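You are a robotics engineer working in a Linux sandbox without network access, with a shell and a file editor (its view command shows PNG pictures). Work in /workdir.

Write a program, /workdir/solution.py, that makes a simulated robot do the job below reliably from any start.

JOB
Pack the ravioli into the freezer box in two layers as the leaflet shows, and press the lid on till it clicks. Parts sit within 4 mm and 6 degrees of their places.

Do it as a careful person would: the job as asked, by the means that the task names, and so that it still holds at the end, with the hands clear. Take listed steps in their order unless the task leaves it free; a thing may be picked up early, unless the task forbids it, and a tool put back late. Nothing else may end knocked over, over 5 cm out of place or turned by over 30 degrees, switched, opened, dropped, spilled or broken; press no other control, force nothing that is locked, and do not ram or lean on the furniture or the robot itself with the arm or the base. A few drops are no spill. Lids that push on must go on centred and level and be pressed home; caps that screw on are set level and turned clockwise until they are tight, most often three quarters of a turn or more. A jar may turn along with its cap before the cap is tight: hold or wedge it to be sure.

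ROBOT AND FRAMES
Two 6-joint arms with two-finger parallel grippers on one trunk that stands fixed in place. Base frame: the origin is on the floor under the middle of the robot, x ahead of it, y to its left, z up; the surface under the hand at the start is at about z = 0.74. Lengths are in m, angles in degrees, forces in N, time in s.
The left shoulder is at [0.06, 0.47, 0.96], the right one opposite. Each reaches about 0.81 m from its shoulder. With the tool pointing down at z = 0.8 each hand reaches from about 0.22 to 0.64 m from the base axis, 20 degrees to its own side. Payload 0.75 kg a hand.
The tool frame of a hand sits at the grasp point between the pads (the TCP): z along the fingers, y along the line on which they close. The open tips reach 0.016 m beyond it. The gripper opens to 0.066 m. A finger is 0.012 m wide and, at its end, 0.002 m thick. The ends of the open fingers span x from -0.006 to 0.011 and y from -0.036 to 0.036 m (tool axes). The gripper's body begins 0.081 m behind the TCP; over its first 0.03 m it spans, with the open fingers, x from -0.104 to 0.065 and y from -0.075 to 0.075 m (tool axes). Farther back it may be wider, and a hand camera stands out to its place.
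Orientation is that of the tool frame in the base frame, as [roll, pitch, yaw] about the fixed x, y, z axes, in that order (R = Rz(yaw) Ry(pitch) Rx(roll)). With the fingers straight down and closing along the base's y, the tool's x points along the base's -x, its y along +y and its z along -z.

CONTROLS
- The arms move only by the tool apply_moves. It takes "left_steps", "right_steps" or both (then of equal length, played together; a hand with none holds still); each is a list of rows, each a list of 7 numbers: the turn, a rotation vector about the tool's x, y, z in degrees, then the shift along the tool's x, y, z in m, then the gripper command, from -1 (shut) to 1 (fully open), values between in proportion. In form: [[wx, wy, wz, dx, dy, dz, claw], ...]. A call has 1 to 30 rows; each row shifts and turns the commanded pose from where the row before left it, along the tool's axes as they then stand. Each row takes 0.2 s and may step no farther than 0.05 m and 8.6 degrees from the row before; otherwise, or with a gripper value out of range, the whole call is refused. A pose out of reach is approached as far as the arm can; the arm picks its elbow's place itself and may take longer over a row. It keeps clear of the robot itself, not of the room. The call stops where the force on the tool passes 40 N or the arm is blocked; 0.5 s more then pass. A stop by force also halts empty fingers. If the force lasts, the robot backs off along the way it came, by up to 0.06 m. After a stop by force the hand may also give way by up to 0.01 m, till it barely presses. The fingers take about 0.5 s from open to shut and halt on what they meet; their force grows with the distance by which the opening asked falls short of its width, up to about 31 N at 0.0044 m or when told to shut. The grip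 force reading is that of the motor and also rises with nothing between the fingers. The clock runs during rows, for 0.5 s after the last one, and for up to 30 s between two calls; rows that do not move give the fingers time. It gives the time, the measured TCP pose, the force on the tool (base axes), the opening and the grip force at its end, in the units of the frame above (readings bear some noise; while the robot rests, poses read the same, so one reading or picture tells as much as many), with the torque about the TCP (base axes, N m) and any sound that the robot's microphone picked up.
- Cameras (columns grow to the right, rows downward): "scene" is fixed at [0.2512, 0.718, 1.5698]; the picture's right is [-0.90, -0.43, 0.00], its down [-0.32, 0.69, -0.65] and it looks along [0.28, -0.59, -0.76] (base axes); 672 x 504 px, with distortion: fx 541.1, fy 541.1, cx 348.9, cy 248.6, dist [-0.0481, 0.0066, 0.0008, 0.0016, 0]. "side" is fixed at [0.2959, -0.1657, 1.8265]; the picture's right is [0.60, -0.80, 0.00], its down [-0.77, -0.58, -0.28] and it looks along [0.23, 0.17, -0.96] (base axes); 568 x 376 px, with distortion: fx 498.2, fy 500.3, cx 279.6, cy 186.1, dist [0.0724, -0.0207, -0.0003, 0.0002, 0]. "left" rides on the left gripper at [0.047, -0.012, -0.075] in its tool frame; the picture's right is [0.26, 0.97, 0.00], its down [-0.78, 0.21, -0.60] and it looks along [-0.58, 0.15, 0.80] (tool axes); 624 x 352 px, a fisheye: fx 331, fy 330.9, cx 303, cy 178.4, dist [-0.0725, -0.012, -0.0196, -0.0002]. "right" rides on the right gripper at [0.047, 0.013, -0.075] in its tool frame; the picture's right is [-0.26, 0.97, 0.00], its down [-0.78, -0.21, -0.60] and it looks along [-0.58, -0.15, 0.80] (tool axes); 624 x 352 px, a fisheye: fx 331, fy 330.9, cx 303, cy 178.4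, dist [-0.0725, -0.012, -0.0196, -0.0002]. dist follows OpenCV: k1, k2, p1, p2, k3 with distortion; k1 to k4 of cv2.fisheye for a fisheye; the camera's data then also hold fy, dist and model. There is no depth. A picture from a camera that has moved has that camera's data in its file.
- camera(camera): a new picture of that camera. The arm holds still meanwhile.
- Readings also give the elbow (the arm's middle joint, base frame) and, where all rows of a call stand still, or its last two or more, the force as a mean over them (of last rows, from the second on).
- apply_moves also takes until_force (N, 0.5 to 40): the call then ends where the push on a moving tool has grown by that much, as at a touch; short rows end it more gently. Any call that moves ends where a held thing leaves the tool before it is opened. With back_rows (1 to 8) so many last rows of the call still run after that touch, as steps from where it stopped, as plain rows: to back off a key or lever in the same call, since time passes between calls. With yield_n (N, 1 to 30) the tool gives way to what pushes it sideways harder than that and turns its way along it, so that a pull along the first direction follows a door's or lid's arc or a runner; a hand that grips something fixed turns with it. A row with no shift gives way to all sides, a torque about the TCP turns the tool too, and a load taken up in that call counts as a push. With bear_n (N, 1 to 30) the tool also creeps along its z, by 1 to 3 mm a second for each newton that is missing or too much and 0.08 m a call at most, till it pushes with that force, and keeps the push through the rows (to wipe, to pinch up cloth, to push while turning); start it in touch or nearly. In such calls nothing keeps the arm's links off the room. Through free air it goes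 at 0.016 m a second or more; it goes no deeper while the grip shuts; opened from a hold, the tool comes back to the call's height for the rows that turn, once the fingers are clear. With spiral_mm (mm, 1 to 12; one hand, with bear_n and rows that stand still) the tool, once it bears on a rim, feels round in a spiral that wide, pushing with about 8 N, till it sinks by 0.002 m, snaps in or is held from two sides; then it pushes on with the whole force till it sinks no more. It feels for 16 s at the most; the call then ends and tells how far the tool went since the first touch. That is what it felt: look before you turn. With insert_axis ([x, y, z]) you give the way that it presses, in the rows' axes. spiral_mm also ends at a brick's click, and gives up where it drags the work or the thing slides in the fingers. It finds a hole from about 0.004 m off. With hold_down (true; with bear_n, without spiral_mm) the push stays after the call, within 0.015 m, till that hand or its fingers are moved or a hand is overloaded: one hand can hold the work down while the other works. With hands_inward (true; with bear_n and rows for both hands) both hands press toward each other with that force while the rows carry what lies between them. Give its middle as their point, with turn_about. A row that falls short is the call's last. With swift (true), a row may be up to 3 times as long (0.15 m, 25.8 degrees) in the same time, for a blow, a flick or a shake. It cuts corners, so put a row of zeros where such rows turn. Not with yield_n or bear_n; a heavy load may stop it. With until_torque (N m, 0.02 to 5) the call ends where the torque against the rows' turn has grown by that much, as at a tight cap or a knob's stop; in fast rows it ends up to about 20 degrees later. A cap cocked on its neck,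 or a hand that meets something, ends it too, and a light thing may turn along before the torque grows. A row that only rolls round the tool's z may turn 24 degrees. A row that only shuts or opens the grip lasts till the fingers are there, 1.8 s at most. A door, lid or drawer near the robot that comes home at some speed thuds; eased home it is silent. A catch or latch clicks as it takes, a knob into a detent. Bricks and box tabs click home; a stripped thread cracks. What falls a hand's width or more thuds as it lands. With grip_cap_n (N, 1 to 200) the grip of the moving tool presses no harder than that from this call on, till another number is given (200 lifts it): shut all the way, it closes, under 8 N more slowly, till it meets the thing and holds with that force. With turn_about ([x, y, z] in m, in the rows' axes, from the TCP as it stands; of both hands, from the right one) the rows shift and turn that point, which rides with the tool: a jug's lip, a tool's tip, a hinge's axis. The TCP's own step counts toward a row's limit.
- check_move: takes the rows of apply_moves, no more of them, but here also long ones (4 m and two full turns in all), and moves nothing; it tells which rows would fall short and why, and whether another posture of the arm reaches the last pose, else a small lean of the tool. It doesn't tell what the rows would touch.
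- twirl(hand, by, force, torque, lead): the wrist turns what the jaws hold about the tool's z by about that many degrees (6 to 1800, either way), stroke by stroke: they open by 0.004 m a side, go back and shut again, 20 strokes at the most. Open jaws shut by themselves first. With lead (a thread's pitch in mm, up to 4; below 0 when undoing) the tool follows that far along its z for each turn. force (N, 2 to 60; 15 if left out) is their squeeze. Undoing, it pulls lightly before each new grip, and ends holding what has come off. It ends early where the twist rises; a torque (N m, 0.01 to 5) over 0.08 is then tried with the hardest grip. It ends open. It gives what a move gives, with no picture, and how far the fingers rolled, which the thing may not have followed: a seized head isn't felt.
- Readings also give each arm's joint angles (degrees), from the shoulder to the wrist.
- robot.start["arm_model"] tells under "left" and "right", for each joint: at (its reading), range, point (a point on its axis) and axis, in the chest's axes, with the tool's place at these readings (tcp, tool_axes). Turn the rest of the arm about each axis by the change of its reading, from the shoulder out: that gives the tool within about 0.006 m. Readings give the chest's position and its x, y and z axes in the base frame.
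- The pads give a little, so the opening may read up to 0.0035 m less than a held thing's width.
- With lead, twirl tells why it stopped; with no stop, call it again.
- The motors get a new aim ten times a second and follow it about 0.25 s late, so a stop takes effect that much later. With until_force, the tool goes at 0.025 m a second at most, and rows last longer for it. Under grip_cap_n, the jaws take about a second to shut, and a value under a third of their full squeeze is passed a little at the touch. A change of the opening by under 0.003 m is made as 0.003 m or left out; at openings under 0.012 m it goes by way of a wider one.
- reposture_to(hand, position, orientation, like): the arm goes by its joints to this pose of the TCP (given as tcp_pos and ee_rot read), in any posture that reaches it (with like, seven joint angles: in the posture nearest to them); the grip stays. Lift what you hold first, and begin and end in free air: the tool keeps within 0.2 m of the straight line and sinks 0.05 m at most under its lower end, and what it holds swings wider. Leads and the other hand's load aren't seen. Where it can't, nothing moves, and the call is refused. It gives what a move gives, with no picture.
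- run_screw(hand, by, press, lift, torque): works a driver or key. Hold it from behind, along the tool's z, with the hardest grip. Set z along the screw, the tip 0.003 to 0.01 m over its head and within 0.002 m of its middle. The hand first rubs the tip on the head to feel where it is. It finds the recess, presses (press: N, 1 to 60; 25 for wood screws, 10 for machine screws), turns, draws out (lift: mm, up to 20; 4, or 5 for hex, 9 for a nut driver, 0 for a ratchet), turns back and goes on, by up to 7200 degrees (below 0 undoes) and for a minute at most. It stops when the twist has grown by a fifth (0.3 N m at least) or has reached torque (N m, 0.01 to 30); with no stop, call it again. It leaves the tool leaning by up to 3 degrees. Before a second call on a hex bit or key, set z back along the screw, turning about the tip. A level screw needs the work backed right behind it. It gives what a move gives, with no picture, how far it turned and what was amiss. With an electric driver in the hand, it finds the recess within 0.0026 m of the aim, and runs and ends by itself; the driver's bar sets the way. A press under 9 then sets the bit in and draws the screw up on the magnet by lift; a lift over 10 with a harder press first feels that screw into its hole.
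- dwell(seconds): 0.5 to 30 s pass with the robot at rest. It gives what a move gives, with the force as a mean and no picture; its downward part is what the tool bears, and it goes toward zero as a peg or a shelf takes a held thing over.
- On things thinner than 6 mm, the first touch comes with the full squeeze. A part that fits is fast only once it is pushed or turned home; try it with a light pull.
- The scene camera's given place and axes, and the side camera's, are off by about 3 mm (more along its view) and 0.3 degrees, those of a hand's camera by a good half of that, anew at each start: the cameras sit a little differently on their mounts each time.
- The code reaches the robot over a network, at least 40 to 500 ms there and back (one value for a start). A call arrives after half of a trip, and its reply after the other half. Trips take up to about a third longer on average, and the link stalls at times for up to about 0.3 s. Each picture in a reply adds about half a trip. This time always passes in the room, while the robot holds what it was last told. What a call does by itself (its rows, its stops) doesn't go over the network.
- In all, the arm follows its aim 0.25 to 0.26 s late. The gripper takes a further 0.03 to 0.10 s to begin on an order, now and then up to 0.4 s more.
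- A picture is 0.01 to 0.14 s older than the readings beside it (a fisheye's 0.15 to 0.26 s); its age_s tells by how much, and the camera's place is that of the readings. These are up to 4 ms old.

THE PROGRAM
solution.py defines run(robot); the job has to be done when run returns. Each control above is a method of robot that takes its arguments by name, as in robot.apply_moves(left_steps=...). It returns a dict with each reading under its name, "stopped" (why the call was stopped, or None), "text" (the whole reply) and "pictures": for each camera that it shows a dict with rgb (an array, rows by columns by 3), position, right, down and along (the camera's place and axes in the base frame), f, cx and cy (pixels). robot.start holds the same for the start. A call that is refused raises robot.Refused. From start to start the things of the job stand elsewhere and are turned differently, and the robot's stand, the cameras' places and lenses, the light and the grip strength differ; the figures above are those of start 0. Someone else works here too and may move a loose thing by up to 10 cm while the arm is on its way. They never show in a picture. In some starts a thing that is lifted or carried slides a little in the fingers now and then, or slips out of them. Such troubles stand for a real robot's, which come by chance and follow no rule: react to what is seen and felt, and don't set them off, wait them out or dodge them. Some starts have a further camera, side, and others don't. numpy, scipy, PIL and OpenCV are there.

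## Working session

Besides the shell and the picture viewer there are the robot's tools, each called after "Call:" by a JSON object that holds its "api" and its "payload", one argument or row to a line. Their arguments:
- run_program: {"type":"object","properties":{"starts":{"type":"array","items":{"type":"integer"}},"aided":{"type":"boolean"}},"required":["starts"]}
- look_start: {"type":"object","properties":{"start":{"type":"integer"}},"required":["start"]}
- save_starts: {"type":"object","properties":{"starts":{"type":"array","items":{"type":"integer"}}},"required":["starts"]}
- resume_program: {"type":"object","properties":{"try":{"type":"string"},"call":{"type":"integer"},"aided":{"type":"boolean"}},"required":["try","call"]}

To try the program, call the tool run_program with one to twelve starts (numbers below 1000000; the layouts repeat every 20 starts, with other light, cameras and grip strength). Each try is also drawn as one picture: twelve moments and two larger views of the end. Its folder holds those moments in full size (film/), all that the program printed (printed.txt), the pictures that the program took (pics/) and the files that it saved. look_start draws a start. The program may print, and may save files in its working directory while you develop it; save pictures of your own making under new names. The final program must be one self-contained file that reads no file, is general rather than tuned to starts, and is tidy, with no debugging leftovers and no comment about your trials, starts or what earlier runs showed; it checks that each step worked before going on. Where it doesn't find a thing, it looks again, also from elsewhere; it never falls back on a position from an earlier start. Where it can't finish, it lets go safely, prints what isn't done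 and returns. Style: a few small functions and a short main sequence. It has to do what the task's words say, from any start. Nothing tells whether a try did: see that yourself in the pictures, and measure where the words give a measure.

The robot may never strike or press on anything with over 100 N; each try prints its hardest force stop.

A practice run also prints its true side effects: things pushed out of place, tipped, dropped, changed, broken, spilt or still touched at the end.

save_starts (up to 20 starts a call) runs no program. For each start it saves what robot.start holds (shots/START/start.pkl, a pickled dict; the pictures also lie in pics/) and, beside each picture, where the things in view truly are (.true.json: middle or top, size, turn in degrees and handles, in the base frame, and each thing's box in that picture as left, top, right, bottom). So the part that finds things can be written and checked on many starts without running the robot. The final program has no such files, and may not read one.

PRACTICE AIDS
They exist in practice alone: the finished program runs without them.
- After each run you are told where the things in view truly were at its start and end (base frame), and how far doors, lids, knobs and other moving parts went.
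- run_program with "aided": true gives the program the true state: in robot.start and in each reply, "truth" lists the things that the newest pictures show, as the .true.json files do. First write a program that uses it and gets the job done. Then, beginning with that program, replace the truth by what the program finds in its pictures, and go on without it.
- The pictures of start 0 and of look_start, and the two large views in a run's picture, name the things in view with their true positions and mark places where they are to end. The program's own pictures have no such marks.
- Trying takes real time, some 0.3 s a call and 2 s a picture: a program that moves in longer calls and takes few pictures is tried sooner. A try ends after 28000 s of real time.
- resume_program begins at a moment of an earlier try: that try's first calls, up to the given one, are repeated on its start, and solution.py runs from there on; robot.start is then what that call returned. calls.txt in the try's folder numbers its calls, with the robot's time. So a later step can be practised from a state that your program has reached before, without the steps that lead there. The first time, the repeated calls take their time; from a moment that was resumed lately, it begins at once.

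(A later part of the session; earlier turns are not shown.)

```bash
cd /workdir && cat src/a_geo.py src/b_vis.py
```

```text
import time
from collections import namedtuple
from contextlib import suppress
from itertools import chain, islice, product

import cv2
import numpy as np
from numpy.linalg import inv, norm
from scipy.linalg import block_diag
from scipy.optimize import least_squares
from scipy.spatial.transform import Rotation

UP = np.array([0.0, 0.0, 1.0])


# ---------------------------------------------------------------- geometry

def turn(vector):
    """Rotation matrix of a rotation vector (radians)."""
    return cv2.Rodrigues(np.asarray(vector, float))[0]


def rotvec(R):
    return Rotation.from_matrix(R).as_rotvec()


def frame(place=(0, 0, 0), yaw=0.0, R=None):
    T = np.eye(4)
    T[:3, :3] = turn(UP * np.radians(yaw)) if R is None else R
    T[:3, 3] = place
    return T


def apply(T, points):
    return np.asarray(points) @ T[:3, :3].T + T[:3, 3]


def wrap(angle, period=360):
    return (angle + period / 2) % period - period / 2


def bearing(vector):
    return np.degrees(np.arctan2(vector[1], vector[0]))


def yaw_of(T):
    return bearing(T[:3, 0])


def raised(T, height):
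    return frame(UP * height) @ T


def upright(T):
    return frame(T[:3, 3], yaw_of(T))


def nudged(T, change):
    """A pose after a small change: three numbers of shift, then three of turn about its own origin."""
    return frame(T[:3, 3] + change[:3], R=turn(change[3:]) @ T[:3, :3])


def lever(offset):
    """Carries a small change over to a point at this offset."""
    return np.block([[np.eye(3), np.cross(offset, np.eye(3))], [np.zeros((3, 3)), np.eye(3)]])


def doubt(shift, turning):
    """Covariance of a small change, from its spreads along the axes (mm) and about them (degrees)."""
    return np.diag(np.r_[np.ones(3) * shift / 1000, np.ones(3) * np.radians(turning)] ** 2)


def hand_at(tip, heading, lean=0.0):
    """Pose of the fingertips pointing down; the camera looks towards the heading, as do leaning fingers."""
    R = turn(UP * np.radians(heading)) @ turn([0, -np.radians(lean), 0]) @ np.diag([-1.0, 1.0, -1.0])
    return frame(tip, R=R)


def heading_of(T):
    return bearing(T[:3, 1]) - 90


# ---------------------------------------------------------------- shapes of the things (mm)

TABLE_Z, BOARD_Z = 0.740, 0.752


def slab(length, width, levels, radius=0.0, at=(0, 0)):
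    """Corners of a block with rounded upright edges; levels lists (height, inset)."""
    angle = np.radians(np.add.outer([0, 90, 180, 270], [0, 30, 60, 90]).ravel())
    signs = np.repeat([[1, 1], [-1, 1], [-1, -1], [1, -1]], 4, axis=0)
    rings = []
    for z, inset in levels:
        r = max(radius - inset, 0)
        ring = signs * (np.array([length, width]) / 2 - inset - r) + r * np.c_[np.cos(angle), np.sin(angle)]
        rings.append(np.c_[ring + at, np.full(16, z)])
    return np.unique(np.vstack(rings).round(6), axis=0) / 1000


def turned(*profile):
    """Points of a round body; the profile lists (radius, height)."""
    angle = np.linspace(0, 2 * np.pi, 32, endpoint=False)
    return np.vstack([np.c_[r * np.cos(angle), r * np.sin(angle), np.full(32, z)] for r, z in profile]) / 1000


class Shape:
    """A thing as convex parts of one colour, and how thick it is where the fingers hold it.

    Its frame is at the middle of its foot, with x along its length.
    """

    def __init__(self, name, colour, hold, *parts, mouth=None):
        self.name, self.colour, self.hold, self.parts, self.mouth = name, colour, hold / 1000, parts, mouth
        self.size = np.ptp(np.vstack(parts), axis=0)
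        self.round, self.thin, self.broad = self.size[0] < 0.05, self.size[1] < 0.01, self.size[1] > 0.1


BOARD = Shape("board", "wood", 0, slab(320, 880, [(-12, 0), (0, 0)], 10))
BOX = Shape("box", "white", 2.5, slab(192, 132, [(0, 0), (54, 0)], 6), mouth=slab(187, 127, [(54, 0)], 3.5))
SHELF = Shape("shelf", "white", 4, slab(183, 123, [(0, 0), (12, 0)], 3), slab(60, 4, [(0, 0), (26, 0)]))
LID = Shape("lid", "blue", 14, slab(199, 139, [(0, 0), (7, 0), (9, 1), (10, 3)], 7), slab(70, 14, [(10, 0), (25, 0)], 2))
LONG = Shape("long divider", "blue", 3, slab(184, 3, [(0, 0), (22, 0)]))
SHORT = Shape("short divider", "blue", 3, slab(124, 3, [(0, 0), (22, 0)]))
RAVIOLI = {colour: Shape(colour + " raviolo", colour, 33, turned((22.3, 0), (22.3, 2)),
                         turned((16.7, 2), (16.7, 9), (15.6, 12), (13, 14.8), (8, 16.6), (1, 17)))
           for colour in ("orange", "pink", "green")}


def silhouette(points, eye):
    """Corners of a convex part's outline as seen from the eye, and the outward normals of its sides."""
    rays = (points - eye) / norm(points - eye, axis=1, keepdims=True)
    ahead = rays.mean(0) / norm(rays.mean(0))
    flat = rays @ np.linalg.svd(ahead[None])[2][1:].T / np.maximum(rays @ ahead, 0.02)[:, None]
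    corners = points[cv2.convexHull(flat.astype(np.float32), returnPoints=False)[:, 0]]
    normals = np.cross(corners - eye, np.roll(corners, -1, 0) - eye)
    normals /= norm(normals, axis=1, keepdims=True) + 1e-15
    return corners, normals * -np.sign((normals @ ahead).sum())


def outline(parts, pose, eye, spacing):
    """Evenly spaced points on a thing's outline, with their outward normals."""
    hulls, found = [silhouette(apply(pose, part), eye) for part in parts], []
    for corners, normals in hulls:
        sides = np.roll(corners, -1, 0) - corners
        run = np.r_[0, np.cumsum(norm(sides, axis=1) + 1e-12)]
        along = np.arange(spacing / 2, run[-1], spacing)
        k = np.searchsorted(run, along) - 1
        points = corners[k] + sides[k] * ((along - run[k]) / np.diff(run)[k])[:, None]
        free = np.ones(len(points), bool)
        for other, planes in hulls:
            free &= other is corners or ((points - eye) @ planes.T).max(1) > 0.0008
        found.append(np.c_[points, normals[k]][free])
    return np.hsplit(np.vstack(found), 2)


# ---------------------------------------------------------------- seeing

CUES = {  # weights of log red, green and blue, and the range that tells the colour from its surroundings
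    "wood": ((1, 0, -1), -0.03, 0.4), "white": ((-1.8, 0, 1.8), -0.6, 0.3), "light": ((0.2, 0.3, 0.3), -0.8, 1),
    "blue": ((-0.6, 0, 0.6), 0.03, 1), "orange": ((0.8, 0, -0.8), 0.38, 1), "pink": ((0.6, -0.95, 0.35), 0.05, 1),
    "green": ((-0.7, 1.3, -0.6), 0.1, 1), "plain blue": ((-0.8, 0, 0.8), -1, 1), "plain dark": ((-1, 0, 0.3), -2, 2)}


def camera_pose(picture):
    return frame(picture["position"], R=turn(rotvec(np.array([picture[k] for k in ("right", "down", "along")]).T)))


class View:
    """A picture and the pose that it was taken from. The robot's own dark parts count as unseen."""

    def __init__(self, picture, pose=None):
        self.picture, self.pose = picture, camera_pose(picture) if pose is None else pose
        self.rgb = cv2.GaussianBlur(picture["rgb"].astype(np.float32), (0, 0), 0.8)
        self.log = np.log(self.rgb + 12)
        bright = self.rgb.max(2)
        white = np.median(self.log[self.rgb.min(2) >= np.percentile(self.rgb.min(2), 90)], axis=0)
        self.log -= white
        dark = (bright < 0.4 * np.percentile(bright, 90)) & (np.ptp(self.log, axis=2) < 0.4)
        dark = cv2.morphologyEx(dark.astype(np.uint8), cv2.MORPH_OPEN, np.ones((7, 7), np.uint8))
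        self.unseen = cv2.dilate(dark, np.ones((7, 7), np.uint8)) > 0
        self.cues = {}

    @property
    def eye(self):
        return self.pose[:3, 3]

    def project(self, points):
        x, y, z = np.moveaxis((points - self.eye) @ self.pose[:3, :3], -1, 0)
        pic, r = self.picture, np.hypot(x, y) + 1e-12
        angle, d = np.arctan2(r, z), pic["dist"]
        if pic["model"] == "fisheye":
            k = angle * np.polyval([*d[::-1], 1], np.minimum(angle, 1.15) ** 2) / r
        else:
            plain = np.tan(np.minimum(angle, 1.0))
            k = plain * np.polyval([d[1], d[0], 1], plain ** 2) / r
        return np.stack([x * k * pic["f"] + pic["cx"], y * k * pic["fy"] + pic["cy"]], -1)

    def cover(self, parts, pose):
        """The pixels that convex parts at this pose cover, with a margin."""
        cover = np.zeros(self.unseen.shape, np.uint8)
        for part in parts:
            cv2.fillPoly(cover, [self.project(outline([part], pose, self.eye, 0.002)[0]).round().astype(np.int32)], 1)
        return cv2.dilate(cover, np.ones((13, 13), np.uint8)) > 0

    def hide(self, shape, pose):
        self.unseen, self.cues = self.unseen | self.cover(shape.parts, pose), {}

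    def sample(self, colour, pixels):
        """How much of a colour there is at these pixels; nan where they are unseen."""
        if colour not in self.cues:
            weights, low, high = CUES[colour]
            cue = (np.exp(self.log) if "plain" in colour else self.log) @ weights
            cue = np.minimum(cue, 0.8 - cue) if colour == "white" else cue  # white is neither warm nor blue
            self.cues[colour] = np.where(self.unseen, np.nan, np.clip(cue, low, high)).astype(np.float32)
        return cv2.remap(self.cues[colour], pixels.astype(np.float32), None, cv2.INTER_LINEAR, borderValue=np.nan)


def candidates(view, shape, around, span, turns=range(-90, 90, 6), cell=0.004):
    """Level poses within the span (x, y) of a pose, best first, where the outline has colour contrast."""
    half, rim = np.ceil(np.array(span) / cell).astype(int), int(norm(shape.size) / 2 / cell) + 4
    grid = np.stack(np.meshgrid(*[np.arange(-n - rim, n + rim + 1, 0.5) * cell for n in half], [0], indexing="ij"), -1)
    layers, scores, turns = {}, [], [0] if shape.round else turns

    def window(height, offset):
        if height not in layers:
            layers[height] = cv2.pyrDown(view.sample(shape.colour, view.project(apply(around, grid[:, :, 0] + UP * height))))
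        i, j = np.round(offset[:2] / cell).astype(int) + rim
        return layers[height][i:i + 2 * half[0] + 1, j:j + 2 * half[1] + 1]

    for yaw in turns:
        points, normals = outline(shape.parts, frame(yaw=yaw), apply(inv(around), view.eye), norm(shape.size) / 24)
        steps = normals * 1.2 * cell / norm(normals[:, :2], axis=1, keepdims=True)
        contrast = np.array([window(z, p - step) - window(z, p + step)
                             for p, step, z in zip(points, steps, np.round(points[:, 2] / 0.006) * 0.006)])
        seen = np.isfinite(contrast).sum(0)
        scores.append(np.nansum(np.clip(contrast, -0.1, 0.15), 0) / (0.15 * (seen + 0.3 * len(points))))
    scores = np.array(scores)
    while scores.max() > 0.15:
        k, i, j = np.unravel_index(scores.argmax(), scores.shape)
        yield around @ frame([*(([i, j] - half) * cell), 0], turns[k])
        scores[max(k - 3, 0):k + 4, max(i - 6, 0):i + 7, max(j - 6, 0):j + 7] = 0


def edges(view, shape, pose, reach):
    """Outline points, their normals in the picture, and the edge strength at offsets along these normals."""
    points, normals = outline(shape.parts, pose, view.eye, min(0.004, norm(shape.size) / 40))
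    outer = len(points)
    if shape.mouth is not None:
        inner, outward = outline([shape.mouth], pose, view.eye, 0.004)
        points, normals = np.r_[points, inner], np.r_[normals, -outward]
    pixels = view.project(points)
    tangents = view.project(points + 1e-4 * np.cross(normals, points - view.eye)) - pixels
    across = tangents[:, ::-1] * (1, -1) / norm(tangents, axis=1, keepdims=True)
    across *= np.sign(((view.project(points + 1e-4 * normals) - pixels) * across).sum(1))[:, None]
    offsets = np.arange(-reach - 1, reach + 1.1, 0.5)
    lines = pixels[:, None] + offsets[:, None] * across[:, None]

    def fall(cue):
        values = view.sample(cue, lines)
        return values[:, :-4] - values[:, 4:]

    drop = fall(shape.colour)
    if shape.colour == "white":  # a white rim also shows by being lighter than what lies beside it
        lighter = np.maximum(2 * fall("light"), 0) * (apply(inv(pose), points)[:, 2:] > 0.011)
        drop = np.r_[(drop + lighter)[:outer], 1.5 * lighter[outer:]]
    if shape.colour == "blue":  # blur shifts a dark edge on the log scale, but not on the plain one
        flank = shape.thin and abs(apply(inv(pose), view.eye)[1]) > 0.03  # it is more dark than blue
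        shade = np.exp(-1.25 * np.nan_to_num(view.sample("light", lines)).mean(1, keepdims=True))
        plain = shade * fall("plain dark" if flank else "plain blue")
        drop = np.where(cv2.dilate(np.nan_to_num(drop), np.ones((1, 13))) > 0.04, plain, drop)
    strength = np.maximum(cv2.blur(np.nan_to_num(drop), (1, 3)) - 0.035, 0) ** 2
    strength /= strength.max(1, keepdims=True) + 0.004
    return points, across, strength, np.isfinite(drop[:, 2 * reach])


Fit = namedtuple("Fit", "pose share change doubt")


def fit(view, shape, guess, prior):
    """Draw the outline onto the picture's edges, as far as the guess's covariance (prior) allows.

    Gives the pose, the share of the outline that agrees, the change from the guess and its covariance.
    """
    change, firmness = np.zeros(6), inv(prior)
    for width in (12, 8, 5, 3, 2, 1.5):
        pose, reach = nudged(guess, change), int(2 * width + 1)
        points, across, strength, seen = edges(view, shape, pose, reach)
        offsets = np.arange(-reach, reach + 0.1, 0.5)
        moved = [view.project(apply(nudged(pose, nudge) @ inv(pose), points)) for nudge in np.eye(6) * 1e-5]
        slopes = ((np.array(moved) - view.project(points)) * across).sum(2).T / 1e-5
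        step = np.zeros(6)
        for _ in range(4):
            pull = strength * np.exp(-0.5 * ((offsets - (slopes @ step)[:, None]) / width) ** 2)
            gaps, best = pull @ offsets / (pull.sum(1) + 1e-9), pull.max(1)
            weights = best / (best + 0.15) * 25 / ((seen.sum() + 20) * (0.5 + width ** 2))
            left = inv(slopes.T * weights @ slopes + firmness)
            step = left @ (slopes.T * weights @ gaps - firmness @ change)
        change = change + step
    agree = seen & (best > 0.3) & (abs(gaps - slopes @ step) < 1.2)
    return Fit(nudged(guess, change), agree.sum() / (0.75 * seen.sum() + 0.25 * len(seen)), change, left)
```

```bash
cd /workdir && cat src/c_arm.py src/d_skill.py
```

```text
# ---------------------------------------------------------------- arms

TIP = frame((0.0035, 0, 0.016))     # middle of the fingertips in the tool frame
WRIST = (-0.0035, 0, -0.216)        # the wrist, seen from the fingertips
REACH = 0.597                       # from shoulder to wrist
OPEN = 0.066
CLEAR_Z = 0.855                     # fingertips this high pass over everything on the board
JOINTS = [0, 1, 3, 4, 5, 6]         # those of the seven readings that move
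PLAY = np.radians([0.18, 1.6, 1.0, 0.42, 0.55, 0.3])  # dead band of each joint, from its friction
ERRORS = block_diag(np.diag(np.radians([0.8, 0.6, 0.6, 1.8, 1.8, 2.2]) ** 2), doubt(1.2, 0.3))


class Trouble(Exception):
    """An attempt at a step has failed."""


class Arm:
    """One arm. Its poses are those of the fingertips.

    The offsets of its six joints and of its tool are learnt from every view, by a Kalman filter whose
    covariance also covers the poses of the box and of the part at hand.
    """

    def __init__(self, robot, side, board):
        self.robot, self.side, self.board = robot, side, board
        model, chest = robot.start["arm_model"][side], np.array(robot.start["chest position"])
        self.zero = np.radians(model["at"])[JOINTS]
        self.points = np.array(model["point"])[JOINTS] + chest
        self.axes = [axis / norm(axis) for axis in np.array(model["axis"])[JOINTS]]
        self.tool = frame(model["tcp"] + chest, R=turn(rotvec(np.array(model["tool_axes"]).T)))
        self.shoulder = self.points[1]
        self.errors, self.covariance = np.zeros(12), block_diag(ERRORS, np.zeros((12, 12)))
        self.slack, self.claw, self.heard = np.zeros(6), 1.0, ""
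        self.load = self.held = None  # the thing in the fingers, and its pose seen from them
        self.take(robot.start)
        self.mount, self.mount_errors = inv(self.forward(self.joints)[0]) @ camera_pose(robot.start["pictures"][side]), []

    def take(self, reply):
        self.reply, self.heard = reply, self.heard + (reply.get("heard") or "")
        R = Rotation.from_euler("xyz", reply[self.side + "_ee_rot"], degrees=True).as_matrix()
        self.width, self.push = reply[self.side + "_width"], reply[self.side + "_force"][2]
        self.joints = self.solve(frame(reply[self.side + "_tcp_pos"], R=R), np.radians(reply[self.side + "_joint angles"])[JOINTS])

    @property
    def fingers(self):
        return nudged(np.eye(4), self.errors[6:]) @ TIP

    @property
    def pose(self):
        return self.forward(self.joints + self.errors[:6])[0] @ self.fingers

    @property
    def blinkered(self):
        """Whether a broad load leaves the camera only a view to the side."""
        return bool(self.load) and self.load.shape.broad

    def slopes(self, point):
        """How a point that rides with the hand changes with each of the arm's offsets."""
        T, jacobian = self.forward(self.joints + self.errors[:6])
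        return lever(point - T[:3, 3]) @ np.c_[jacobian, block_diag(T[:3, :3], T[:3, :3])]

    def forward(self, joints):
        T, lines = np.eye(4), []
        for axis, point, angle in zip(self.axes, self.points, joints - self.zero):
            lines.append((T[:3, :3] @ axis, apply(T, point)))
            R = turn(axis * angle)
            T = T @ frame(point - R @ point, R=R)
        T = T @ self.tool
        axes, points = np.moveaxis(np.array(lines), 1, 0)
        return T, np.c_[np.cross(axes, T[:3, 3] - points), axes].T

    def solve(self, goal, joints):
        for _ in range(5):
            T, jacobian = self.forward(joints)
            error = np.r_[goal[:3, 3] - T[:3, 3], rotvec(goal[:3, :3] @ T[:3, :3].T)]
            joints = joints + np.linalg.solve(jacobian, error)
        return joints

    def stretch(self, pose):
        """The way from shoulder to wrist for this pose."""
        return apply(pose, WRIST) - self.shoulder

    def twist(self, pose):
        """The roll of the wrist for this pose, in degrees."""
        return wrap(heading_of(pose) - bearing(self.stretch(pose)))

    def bend(self, pose):
        """The angle by which the fingers point below the line of the forearm for this pose, in degrees."""
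        stretch = self.stretch(pose)
        dip = np.arccos(min(norm(stretch) / (REACH + 0.009), 1)) - np.arcsin(stretch[2] / norm(stretch))
        return np.degrees(np.arcsin(-np.r_[np.sin(dip) * stretch[:2] / norm(stretch[:2]), np.cos(dip)] @ pose[:3, 2]))

    def strain(self, *poses):
        """0 where the poses are easy; over 1 where one is too far, or has the wrist too twisted or too straight."""
        return max(max((norm(self.stretch(pose)) - REACH + 0.05) / 0.045, (abs(self.twist(pose)) - 130) / 31,
                       (25 - self.bend(pose)) / 22, 0) for pose in poses)

    def path(self, start, goal, speed):
        """An eased straight path, a pose a row, that turns the wrist the way round that it can go."""
        swing = self.twist(goal) - self.twist(start) + wrap(bearing(self.stretch(goal)) - bearing(self.stretch(start)))
        tilt = rotvec(start[:3, :3].T @ turn(UP * np.radians(-swing)) @ goal[:3, :3])
        way = goal[:3, 3] - start[:3, 3]
        rows = max(norm(way) / (0.2 * speed), (abs(swing) + np.degrees(norm(tilt))) / min(5.0, 50 * speed))
        count = np.arange(1, rows + (1.6 if rows > 1 else 1.01))
        steps = np.minimum(np.minimum(count, count[::-1]), 2.5)
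        for t in np.cumsum(steps) / steps.sum():
            pose = frame(start[:3, 3] + t * way, R=turn(UP * np.radians(t * swing)) @ start[:3, :3] @ turn(t * tilt))
            stretch = self.stretch(pose)
            yield frame(stretch * min(0, REACH / norm(stretch) - 1)) @ pose

    def send(self, rows, **options):
        for k in range(0, len(rows), 30):
            steps = [[float(v) for v in (*row, self.claw)] for row in rows[k:k + 30]]
            try:
                self.take(self.robot.apply_moves(**{self.side + "_steps": steps}, **options))
            except self.robot.Refused as refusal:
                raise Trouble(f"a move was refused: {refusal}") from refusal
            if self.load and (self.width < 0.4 * self.load.shape.hold or "left the tool" in (self.reply["stopped"] or "")):
                self.load.dropped = True
                raise Trouble(f"the {self.unload().shape.name} slipped out of the fingers")
            if self.reply["stopped"] and not options:
                raise Trouble(f"the {self.side} arm met something")

    def unload(self):
        thing, self.load = self.load, None
        thing.put(self.pose @ self.held)
        thing.span = min(thing.span, 0.06)
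        return thing

    def move(self, *goals, speed=0.13, gain=1.0, **options):
        """Go through the poses; a joint that reverses is given its dead band on top. Gives the joints' overshoot."""
        rows, start, joints = [], self.pose, self.joints
        aim = self.forward(joints + self.slack * PLAY / 2)[0]
        for goal in goals:
            for pose in self.path(start, goal, speed):
                change = gain * (self.solve(pose @ inv(self.fingers), joints + self.errors[:6]) - self.errors[:6] - joints)
                joints, self.slack = joints + change, np.clip(self.slack + 22 * change / PLAY, -1, 1)
                step = inv(aim) @ (aim := self.forward(joints + self.slack * PLAY / 2)[0])
                rows.append(np.r_[np.degrees(rotvec(step[:3, :3])), step[:3, 3]])
            start = goal
        self.send(rows, **options)
        return self.joints - joints

    def travel(self, goal):
        """Go to a pose, over the top of everything unless it is close by."""
        ends = [self.pose, goal]
        if norm((goal - self.pose)[:2, 3]) < 0.025 and abs(self.twist(goal) - self.twist(self.pose)) < 20:
            ends = []
        self.move(*[raised(T, CLEAR_Z - T[2, 3]) for T in ends if T[2, 3] < CLEAR_Z], goal)

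    def miss(self, goal):
        """How far the hand is from a pose: height counts less, and a degree as much as 1.5 mm."""
        pose = self.pose
        return max(norm((goal - pose)[:3, 3] * (1, 1, 0.6)), 0.085 * norm(rotvec(pose[:3, :3].T @ goal[:3, :3])))

    def ease(self, goal, within=0.0009, tries=10):
        """Go slowly to a pose, and correct what the soft joints have left, a little less strictly each time."""
        self.move(goal, speed=0.04)
        for k in range(tries):
            if self.push > 12:
                raise Trouble(f"something holds the {self.side} hand up")
            if self.miss(goal) > within + 0.00008 * k:
                overshoot = self.move(goal, gain=0.85)
                self.slack = np.clip(self.slack - 2 * overshoot / PLAY, -1, 1)

    def grip(self, opening, **options):
        self.claw = 2 * opening / OPEN - 1 if opening < OPEN - 0.005 else 1
        self.send(np.zeros((2, 6)), **options)

    def view(self):
        time.sleep(0.3)  # a picture is older than its readings, so the arm must have been at rest
        picture = self.robot.camera(camera=self.side)["pictures"][self.side]
        self.joints = self.solve(camera_pose(picture) @ inv(self.mount), self.joints)
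        self.covariance[:12, :12] += 0.0003 * ERRORS
        if self.width > OPEN - 0.001:
            self.mount_errors += mount_error(View(picture, self.mount), self.width)
        view = hand_view(picture, frame(np.median(self.mount_errors or [(0, 0, 0)], axis=0)) @ self.mount, self.width)
        view.pose = self.pose @ inv(TIP) @ view.pose
        return view


def hand_view(picture, mount, width):
    """A view in the tool frame. Dark patches count as unseen only at the fingers and the lens's rim."""
    view = View(picture, mount)
    finger = np.array([*product((-3, 11), (-1, 3), [17]), *product((-48, 36), (-1, 85), [-64])]) / 1000 + (0, width / 2, 0)
    rows, columns = np.indices(view.unseen.shape)
    rim = np.hypot(columns - picture["cx"], rows - picture["cy"]) > 0.9 * picture["f"]
    view.unseen &= rim | view.cover([finger, finger * (1, -1, 1)], np.eye(4))
    return view


def mount_error(view, width):
    """How far the camera sits off its place, from the open fingertips in a view in the tool frame; [] if unclear."""
    corners, tips = np.array([(0.0085, -width / 2, 0.016), (0.0085, width / 2, 0.016)]), []
    for corner, pixel in zip(corners, view.project(corners)):
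        outward = view.project(corner + np.array([3, -3 * np.sign(corner[1]), 10]) * 1e-4) - pixel
        patch = cv2.getRectSubPix(view.rgb.max(2), (45, 45), tuple(pixel))
        dark, light = np.percentile(patch, [3, 50])
        spots = np.argwhere(patch < dark + 0.35 * (light - dark))[:, ::-1] - 22
        if light < 2 * dark or not len(spots):
            return []
        tips.append(pixel + spots[np.argsort(spots @ outward)[-3:]].mean(0) + 0.7 * outward / norm(outward))
    found = least_squares(lambda error: (view.project(corners - error) - tips).ravel(), np.zeros(3), method="lm")
    return [found.x] if found.cost < 3 and norm(found.x @ view.pose[:3, :3] / (0.006, 0.006, 0.014)) < 1 else []


# ---------------------------------------------------------------- finding, taking and setting down

TOLERANCE = 0.0035  # the most that a part may be seen off its place


class Thing:
    """A thing of the job, with the pose where an arm has seen it last, and how far from there to search."""

    def __init__(self, arm, shape, pose, span=0.15):
        self.arm, self.shape, self.span, self.failed_grasps, self.dropped = arm, shape, span, [], False
        self.slot = np.s_[12:18] if shape is BOX else np.s_[18:24]
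        self.put(pose)

    def floor(self, pose):
        return BOARD_Z if inset(self.arm, pose) > 0 else TABLE_Z

    def lies_flat(self, pose):
        return inset(self.arm, pose) > (0.03 if self.shape.round else 0)

    @property
    def base(self):
        """The frame that grasps are given in. A round thing's tilt is too unsure to be followed."""
        return upright(self.pose) if self.shape.round else self.pose

    def may_be_at(self, pose):
        return True

    def put(self, pose, arm=None):
        """Note that the thing is now about here, and which arm is to see to it."""
        self.arm, self.seen, self.vagueness = arm or self.arm, False, np.inf
        self.pose, self.arm.covariance = self.afresh(pose)

    def afresh(self, pose):
        """The resting pose and the filter's covariance if the thing has newly come about here."""
        rest, covariance = frame((*pose[:2, 3], self.floor(pose)), yaw_of(pose)), self.arm.covariance.copy()
        height, roll, pitch = ((0.6, 0.15, 0.15) if self.lies_flat(pose) and not self.dropped else
                               (6, 12, 12) if self.shape.round else (20, 5, 15) if self.dropped else (6, 2, 3))
        axes = block_diag(rest[:3, :3], rest[:3, :3])
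        covariance[self.slot] = covariance[:, self.slot] = 0
        covariance[self.slot, self.slot] = axes @ doubt((12, 12, height), (roll, pitch, 5)) @ axes.T
        return rest, covariance

    def shaken(self):
        """The filter's covariance if the thing has been bumped."""
        covariance = self.arm.covariance.copy()
        covariance[self.slot, self.slot] += doubt((4, 4, 2), (8, 8, 2)) if self.shape.round else doubt((4, 4, 0), (0, 0, 2))
        return covariance

    def spot(self, view, span, turns):
        """Measure the thing where it was, or else within the span. Tells whether it is seen."""
        arm, tries, unsure = self.arm, [], 0 if self.seen else 0.12
        others = filter(self.may_be_at, candidates(view, self.shape, self.afresh(self.pose)[0], span, turns))
        for guess, covariance, handicap in chain([(self.pose, arm.covariance, unsure), (self.pose, self.shaken(), unsure + 0.06)],
                                                 ((*self.afresh(other), 0.15) for other in islice(others, 8))):
            slopes = np.c_[-arm.slopes(guess[:3, 3]), np.eye(24)[self.slot, 12:]]
            prior = slopes @ covariance @ slopes.T + (doubt(2.5, 0.8) if arm.blinkered else doubt(0.3, 0.2))
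            found = fit(view, self.shape, guess, prior)
            likely = found.change[:3] @ inv(prior[:3, :3]) @ found.change[:3] < 16 and self.may_be_at(found.pose)
            if likely and found.share > 0.28 + 2.2 * handicap and norm((found.pose - self.pose)[:2, 3]) < 1.3 * span[0]:
                gain = covariance @ slopes.T @ inv(prior)
                tries.append((found.share - handicap, guess, gain @ found.change, np.trace(found.doubt[:2, :2]) ** 0.5,
                              covariance - gain @ (prior - found.doubt) @ gain.T))
                if tries[-1][0] > 0.72:
                    break
        if tries:
            _, guess, change, self.vagueness, arm.covariance = max(tries, key=lambda entry: entry[0])
            self.pose, self.seen, arm.errors = nudged(guess, change[self.slot]), True, arm.errors + change[:12]
        return bool(tries)


class Part(Thing):
    """A thing that has its place in or on the box."""

    def __init__(self, shape, pose, box, place, span=0.13):
        self.box, self.place, self.packed = box, place, False
        self.tolerance, self.drift = 0.002 if shape.round else TOLERANCE, np.zeros(3)
        super().__init__(box.arm, shape, pose, span)

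    def inside(self, pose):
        return (abs(apply(inv(self.box.pose), pose[:3, 3])) < BOX.size / 2)[:2].all()

    def floor(self, pose):
        return self.box.pose[2, 3] + self.place[2, 3] if self.inside(pose) else super().floor(pose)

    def lies_flat(self, pose):
        """A divider may stick in its guides."""
        return not self.shape.thin if self.inside(pose) else super().lies_flat(pose)

    def may_be_at(self, pose):
        """What lies elsewhere in the box is packed already."""
        return self.shape.broad or not self.inside(pose) or gap(self.shape, pose, self.pose) < 0.032

    @property
    def misfit(self):
        return inv(self.box.pose @ self.place) @ self.pose

    def is_home(self):
        off = self.misfit
        note("misfit", self.shape.name, show(off))
        shift = off[:2, 3] * (0.5 if self.shape.thin else 1, 1)  # the guides hide a divider's ends
        askew = not self.shape.round and abs(wrap(yaw_of(off), 180)) > 4
        return norm(shift) < self.tolerance and abs(off[2, 3]) < 0.003 and norm(off[:2, 2]) < 0.07 and not askew


def gap(shape, pose, other):
    """How far the corners of a thing lie apart between two poses; height counts half."""
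    corners = np.zeros((1, 3)) if shape.round else shape.parts[0]
    return norm((apply(pose, corners) - apply(other, corners)) * (1, 1, 0.5), axis=1).max()


def find_board(robot):
    """The board's pose from the first pictures, or else from new ones; None if no camera shows it."""
    for again, name in product((False, True), ("scene", "side", "left", "right")):
        if name in robot.start["pictures"]:
            reply = robot.camera(camera=name) if again else robot.start
            view, tilt = View(reply["pictures"][name]), 3 if name in ("left", "right") else 0.3
            guesses = candidates(view, BOARD, frame((0.47, 0, BOARD_Z)), (0.2, 0.3), range(-21, 22, 3), 0.008)
            fits = [fit(view, BOARD, guess, doubt((20, 20, 4), (tilt, tilt, 3))) for guess in islice(guesses, 4)]
            if fits and (best := max(fits, key=lambda found: found.share)).share > 0.5:
                return frame((*best.pose[:2, 3], BOARD_Z), yaw_of(best.pose))
    return None


def inset(arm, pose):
    """How far a place lies inside the edge of the board."""
    return (BOARD.size / 2 - abs(apply(inv(arm.board), pose[:3, 3])))[:2].min()


def look(arm):
    """A view from the hand. What the hand holds is measured in it, and then left out."""
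    view = arm.view()
    if arm.load:
        camera, view.pose, reach = view.pose, inv(arm.pose) @ view.pose, lever(arm.held[:3, 3])
        firm, slid = (fit(view, arm.load.shape, arm.held, reach @ spread @ reach.T)
                      for spread in (doubt((0.8, 0.3, 0.6), (0.2, 0.5, 0.2)), doubt((4, 0.5, 4), (0.5, 8, 0.5))))
        arm.held, view.pose = (slid if slid.share > max(firm.share + 0.08, 0.35) else firm).pose, camera
        view.hide(arm.load.shape, arm.pose @ arm.held)
    return view


def look_at(arm, *things):
    """Measure anew things that should still be where they were."""
    view = look(arm)
    for thing in things:
        if not thing.spot(view, 0.55 * thing.shape.size[:2] + 0.01, range(-12, 13, 4)):
            raise Trouble(f"the {thing.shape.name} is not where it was")


def survey(arm, place, swing=0, distance=0.17, back=0.0):
    """Go where the hand's camera overlooks a place: ahead of it, or beside a broad thing that it holds."""
    aside, line = (-25, (-0.13, 0.26, 0.16)) if arm.blinkered else (0, (-0.42 * distance - back, 0, 0.9 * distance))
    sight = hand_at((0, 0, 0), bearing(place[:3, 3] - arm.shoulder) + aside + swing)
    arm.travel(frame(place[:3, 3] - sight[:3, :3] @ line) @ sight)


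def overlook(arm, thing, swing=0, farther=0.0):
    """Survey a thing; a thin one across its length, at its nearer end."""
    place = thing.pose
    if thing.shape.thin:
        place = place @ frame((np.sign(apply(inv(place), arm.shoulder)[0]) * (thing.shape.size[0] / 2 - 0.04), 0, 0))
        swing += np.clip(wrap(yaw_of(place) + 90 - bearing(place[:3, 3] - arm.shoulder), 180), -45, 45)
    survey(arm, place, swing, 0.11 + 0.4 * thing.span + farther, 0.6 * farther)


def find(arm, thing, again=True):
    """Search around where a thing was seen last, from several sides if need be."""
    if again:
        thing.put(thing.pose, arm)
    for swing, wider in ((0, 0), (45, 0.03), (-45, 0.03), (20, 0.1), (-20, 0.1), (0, 0.03)):
        farther = 0 if thing.seen else wider
        overlook(arm, thing, swing, farther)
        if thing.spot(look(arm), (thing.span + farther,) * 2, range(-90, 90, 6)):
            thing.span = min(thing.span, 0.15)
            if thing.vagueness < 0.003:
                return
    thing.span = 0.3
    raise Trouble(f"the {thing.shape.name} was not found")


def approach(arm, thing, stance):
    """Bring the hand to a stance, given in the thing's frame, till it sees the thing where it expects it."""
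    for _ in range(4):
        before = thing.pose
        if arm.strain(thing.base @ stance) > 1.2:
            raise Trouble(f"the {thing.shape.name} is out of reach")
        arm.travel(thing.base @ stance)
        look_at(arm, thing)
        if gap(thing.shape, before, thing.pose) < 0.012:
            return
    raise Trouble(f"the {thing.shape.name} could not be located")


def easiest(arm, options):
    """Of (cost, poses, choice) options, the choice that is cheap and whose poses the arm reaches well."""
    def total(option):
        strain = arm.strain(*option[1])
        return option[0] + strain ** 2 + 100 * max(strain - 1, 0)
    return min(options, key=total)[2]


def rib_grasps(height, offsets=(0,), leans=range(-15, 31, 5)):
    """Costs and poses of the hand on an upright rib along the x of a thing."""
    return [(abs(lean) / 20, frame(yaw=end) @ hand_at((offset, 0, height), 0, lean))
            for offset, end, lean in product(offsets, (0, 180), leans)]


def reaches(arm, thing, grasps):
    return min(arm.strain(thing.base @ grasp) for _, grasp in grasps) <= 1


def choose_grasp(arm, thing, grasps, goals=None):
    """A cheap grasp, unlike those that failed, with which the hand also gets the thing to one of the goals."""
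    pose = thing.base
    return easiest(arm, [(cost + abs(wrap(yaw_of(goal) - yaw_of(pose))) / 180 + sum(norm(grasp - old) < 0.4 for old in thing.failed_grasps),
                          [pose @ grasp, goal @ grasp], grasp) for (cost, grasp), goal in product(grasps, goals or [pose])])


def pick(arm, thing, grasps, goals=None):
    """Close in on a thing, looking twice on the way, and grip it: a raviolo gently, and inside its flange."""
    grasp = choose_grasp(arm, thing, grasps, goals)
    approach(arm, thing, raised(grasp, 0.055))
    if thing.shape.round:
        arm.grip(0.04)
    approach(arm, thing, raised(grasp, 0.018))
    thing.failed_grasps.append(grasp)
    arm.ease(thing.base @ grasp, 0.0015, 3)
    arm.grip(0, grip_cap_n=3 if thing.shape.round else 31)
    if not 0.5 * thing.shape.hold < arm.width < thing.shape.hold + 0.002:
        raise Trouble(f"the {thing.shape.name} was not gripped")
    thing.failed_grasps, thing.dropped = [], False
    off = inv(arm.pose) @ thing.pose @ grasp  # the pads square the thing up, all but this much in their plane
    arm.load, arm.held = thing, frame(off[:3, 3] * (1, 0, 1), R=turn(rotvec(off[:3, :3]) * (0, 1, 0))) @ inv(grasp)
    if thing.shape.round:
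        arm.held[1, 3] = 0


def lift(arm):
    arm.move(raised(arm.pose, 0.03), speed=0.04)
    look(arm)


def let_go(arm, room=0.02, rise=0.06):
    """Open by this much, draw the fingers up, and open them fully."""
    if arm.load:
        arm.unload()
    arm.grip(arm.width + room)
    arm.move(raised(arm.pose, rise), speed=0.06)
    arm.grip(OPEN)


def set_down(arm, pose, height=None):
    """Carry the held thing to a free place, high up or at this height."""
    goal = pose @ inv(arm.held)
    if height is None:
        arm.travel(raised(goal, 0.02))
    else:
        arm.move(raised(arm.pose, height), raised(goal, height), speed=0.07)
    arm.move(goal, speed=0.025, until_force=12)
    let_go(arm)
```

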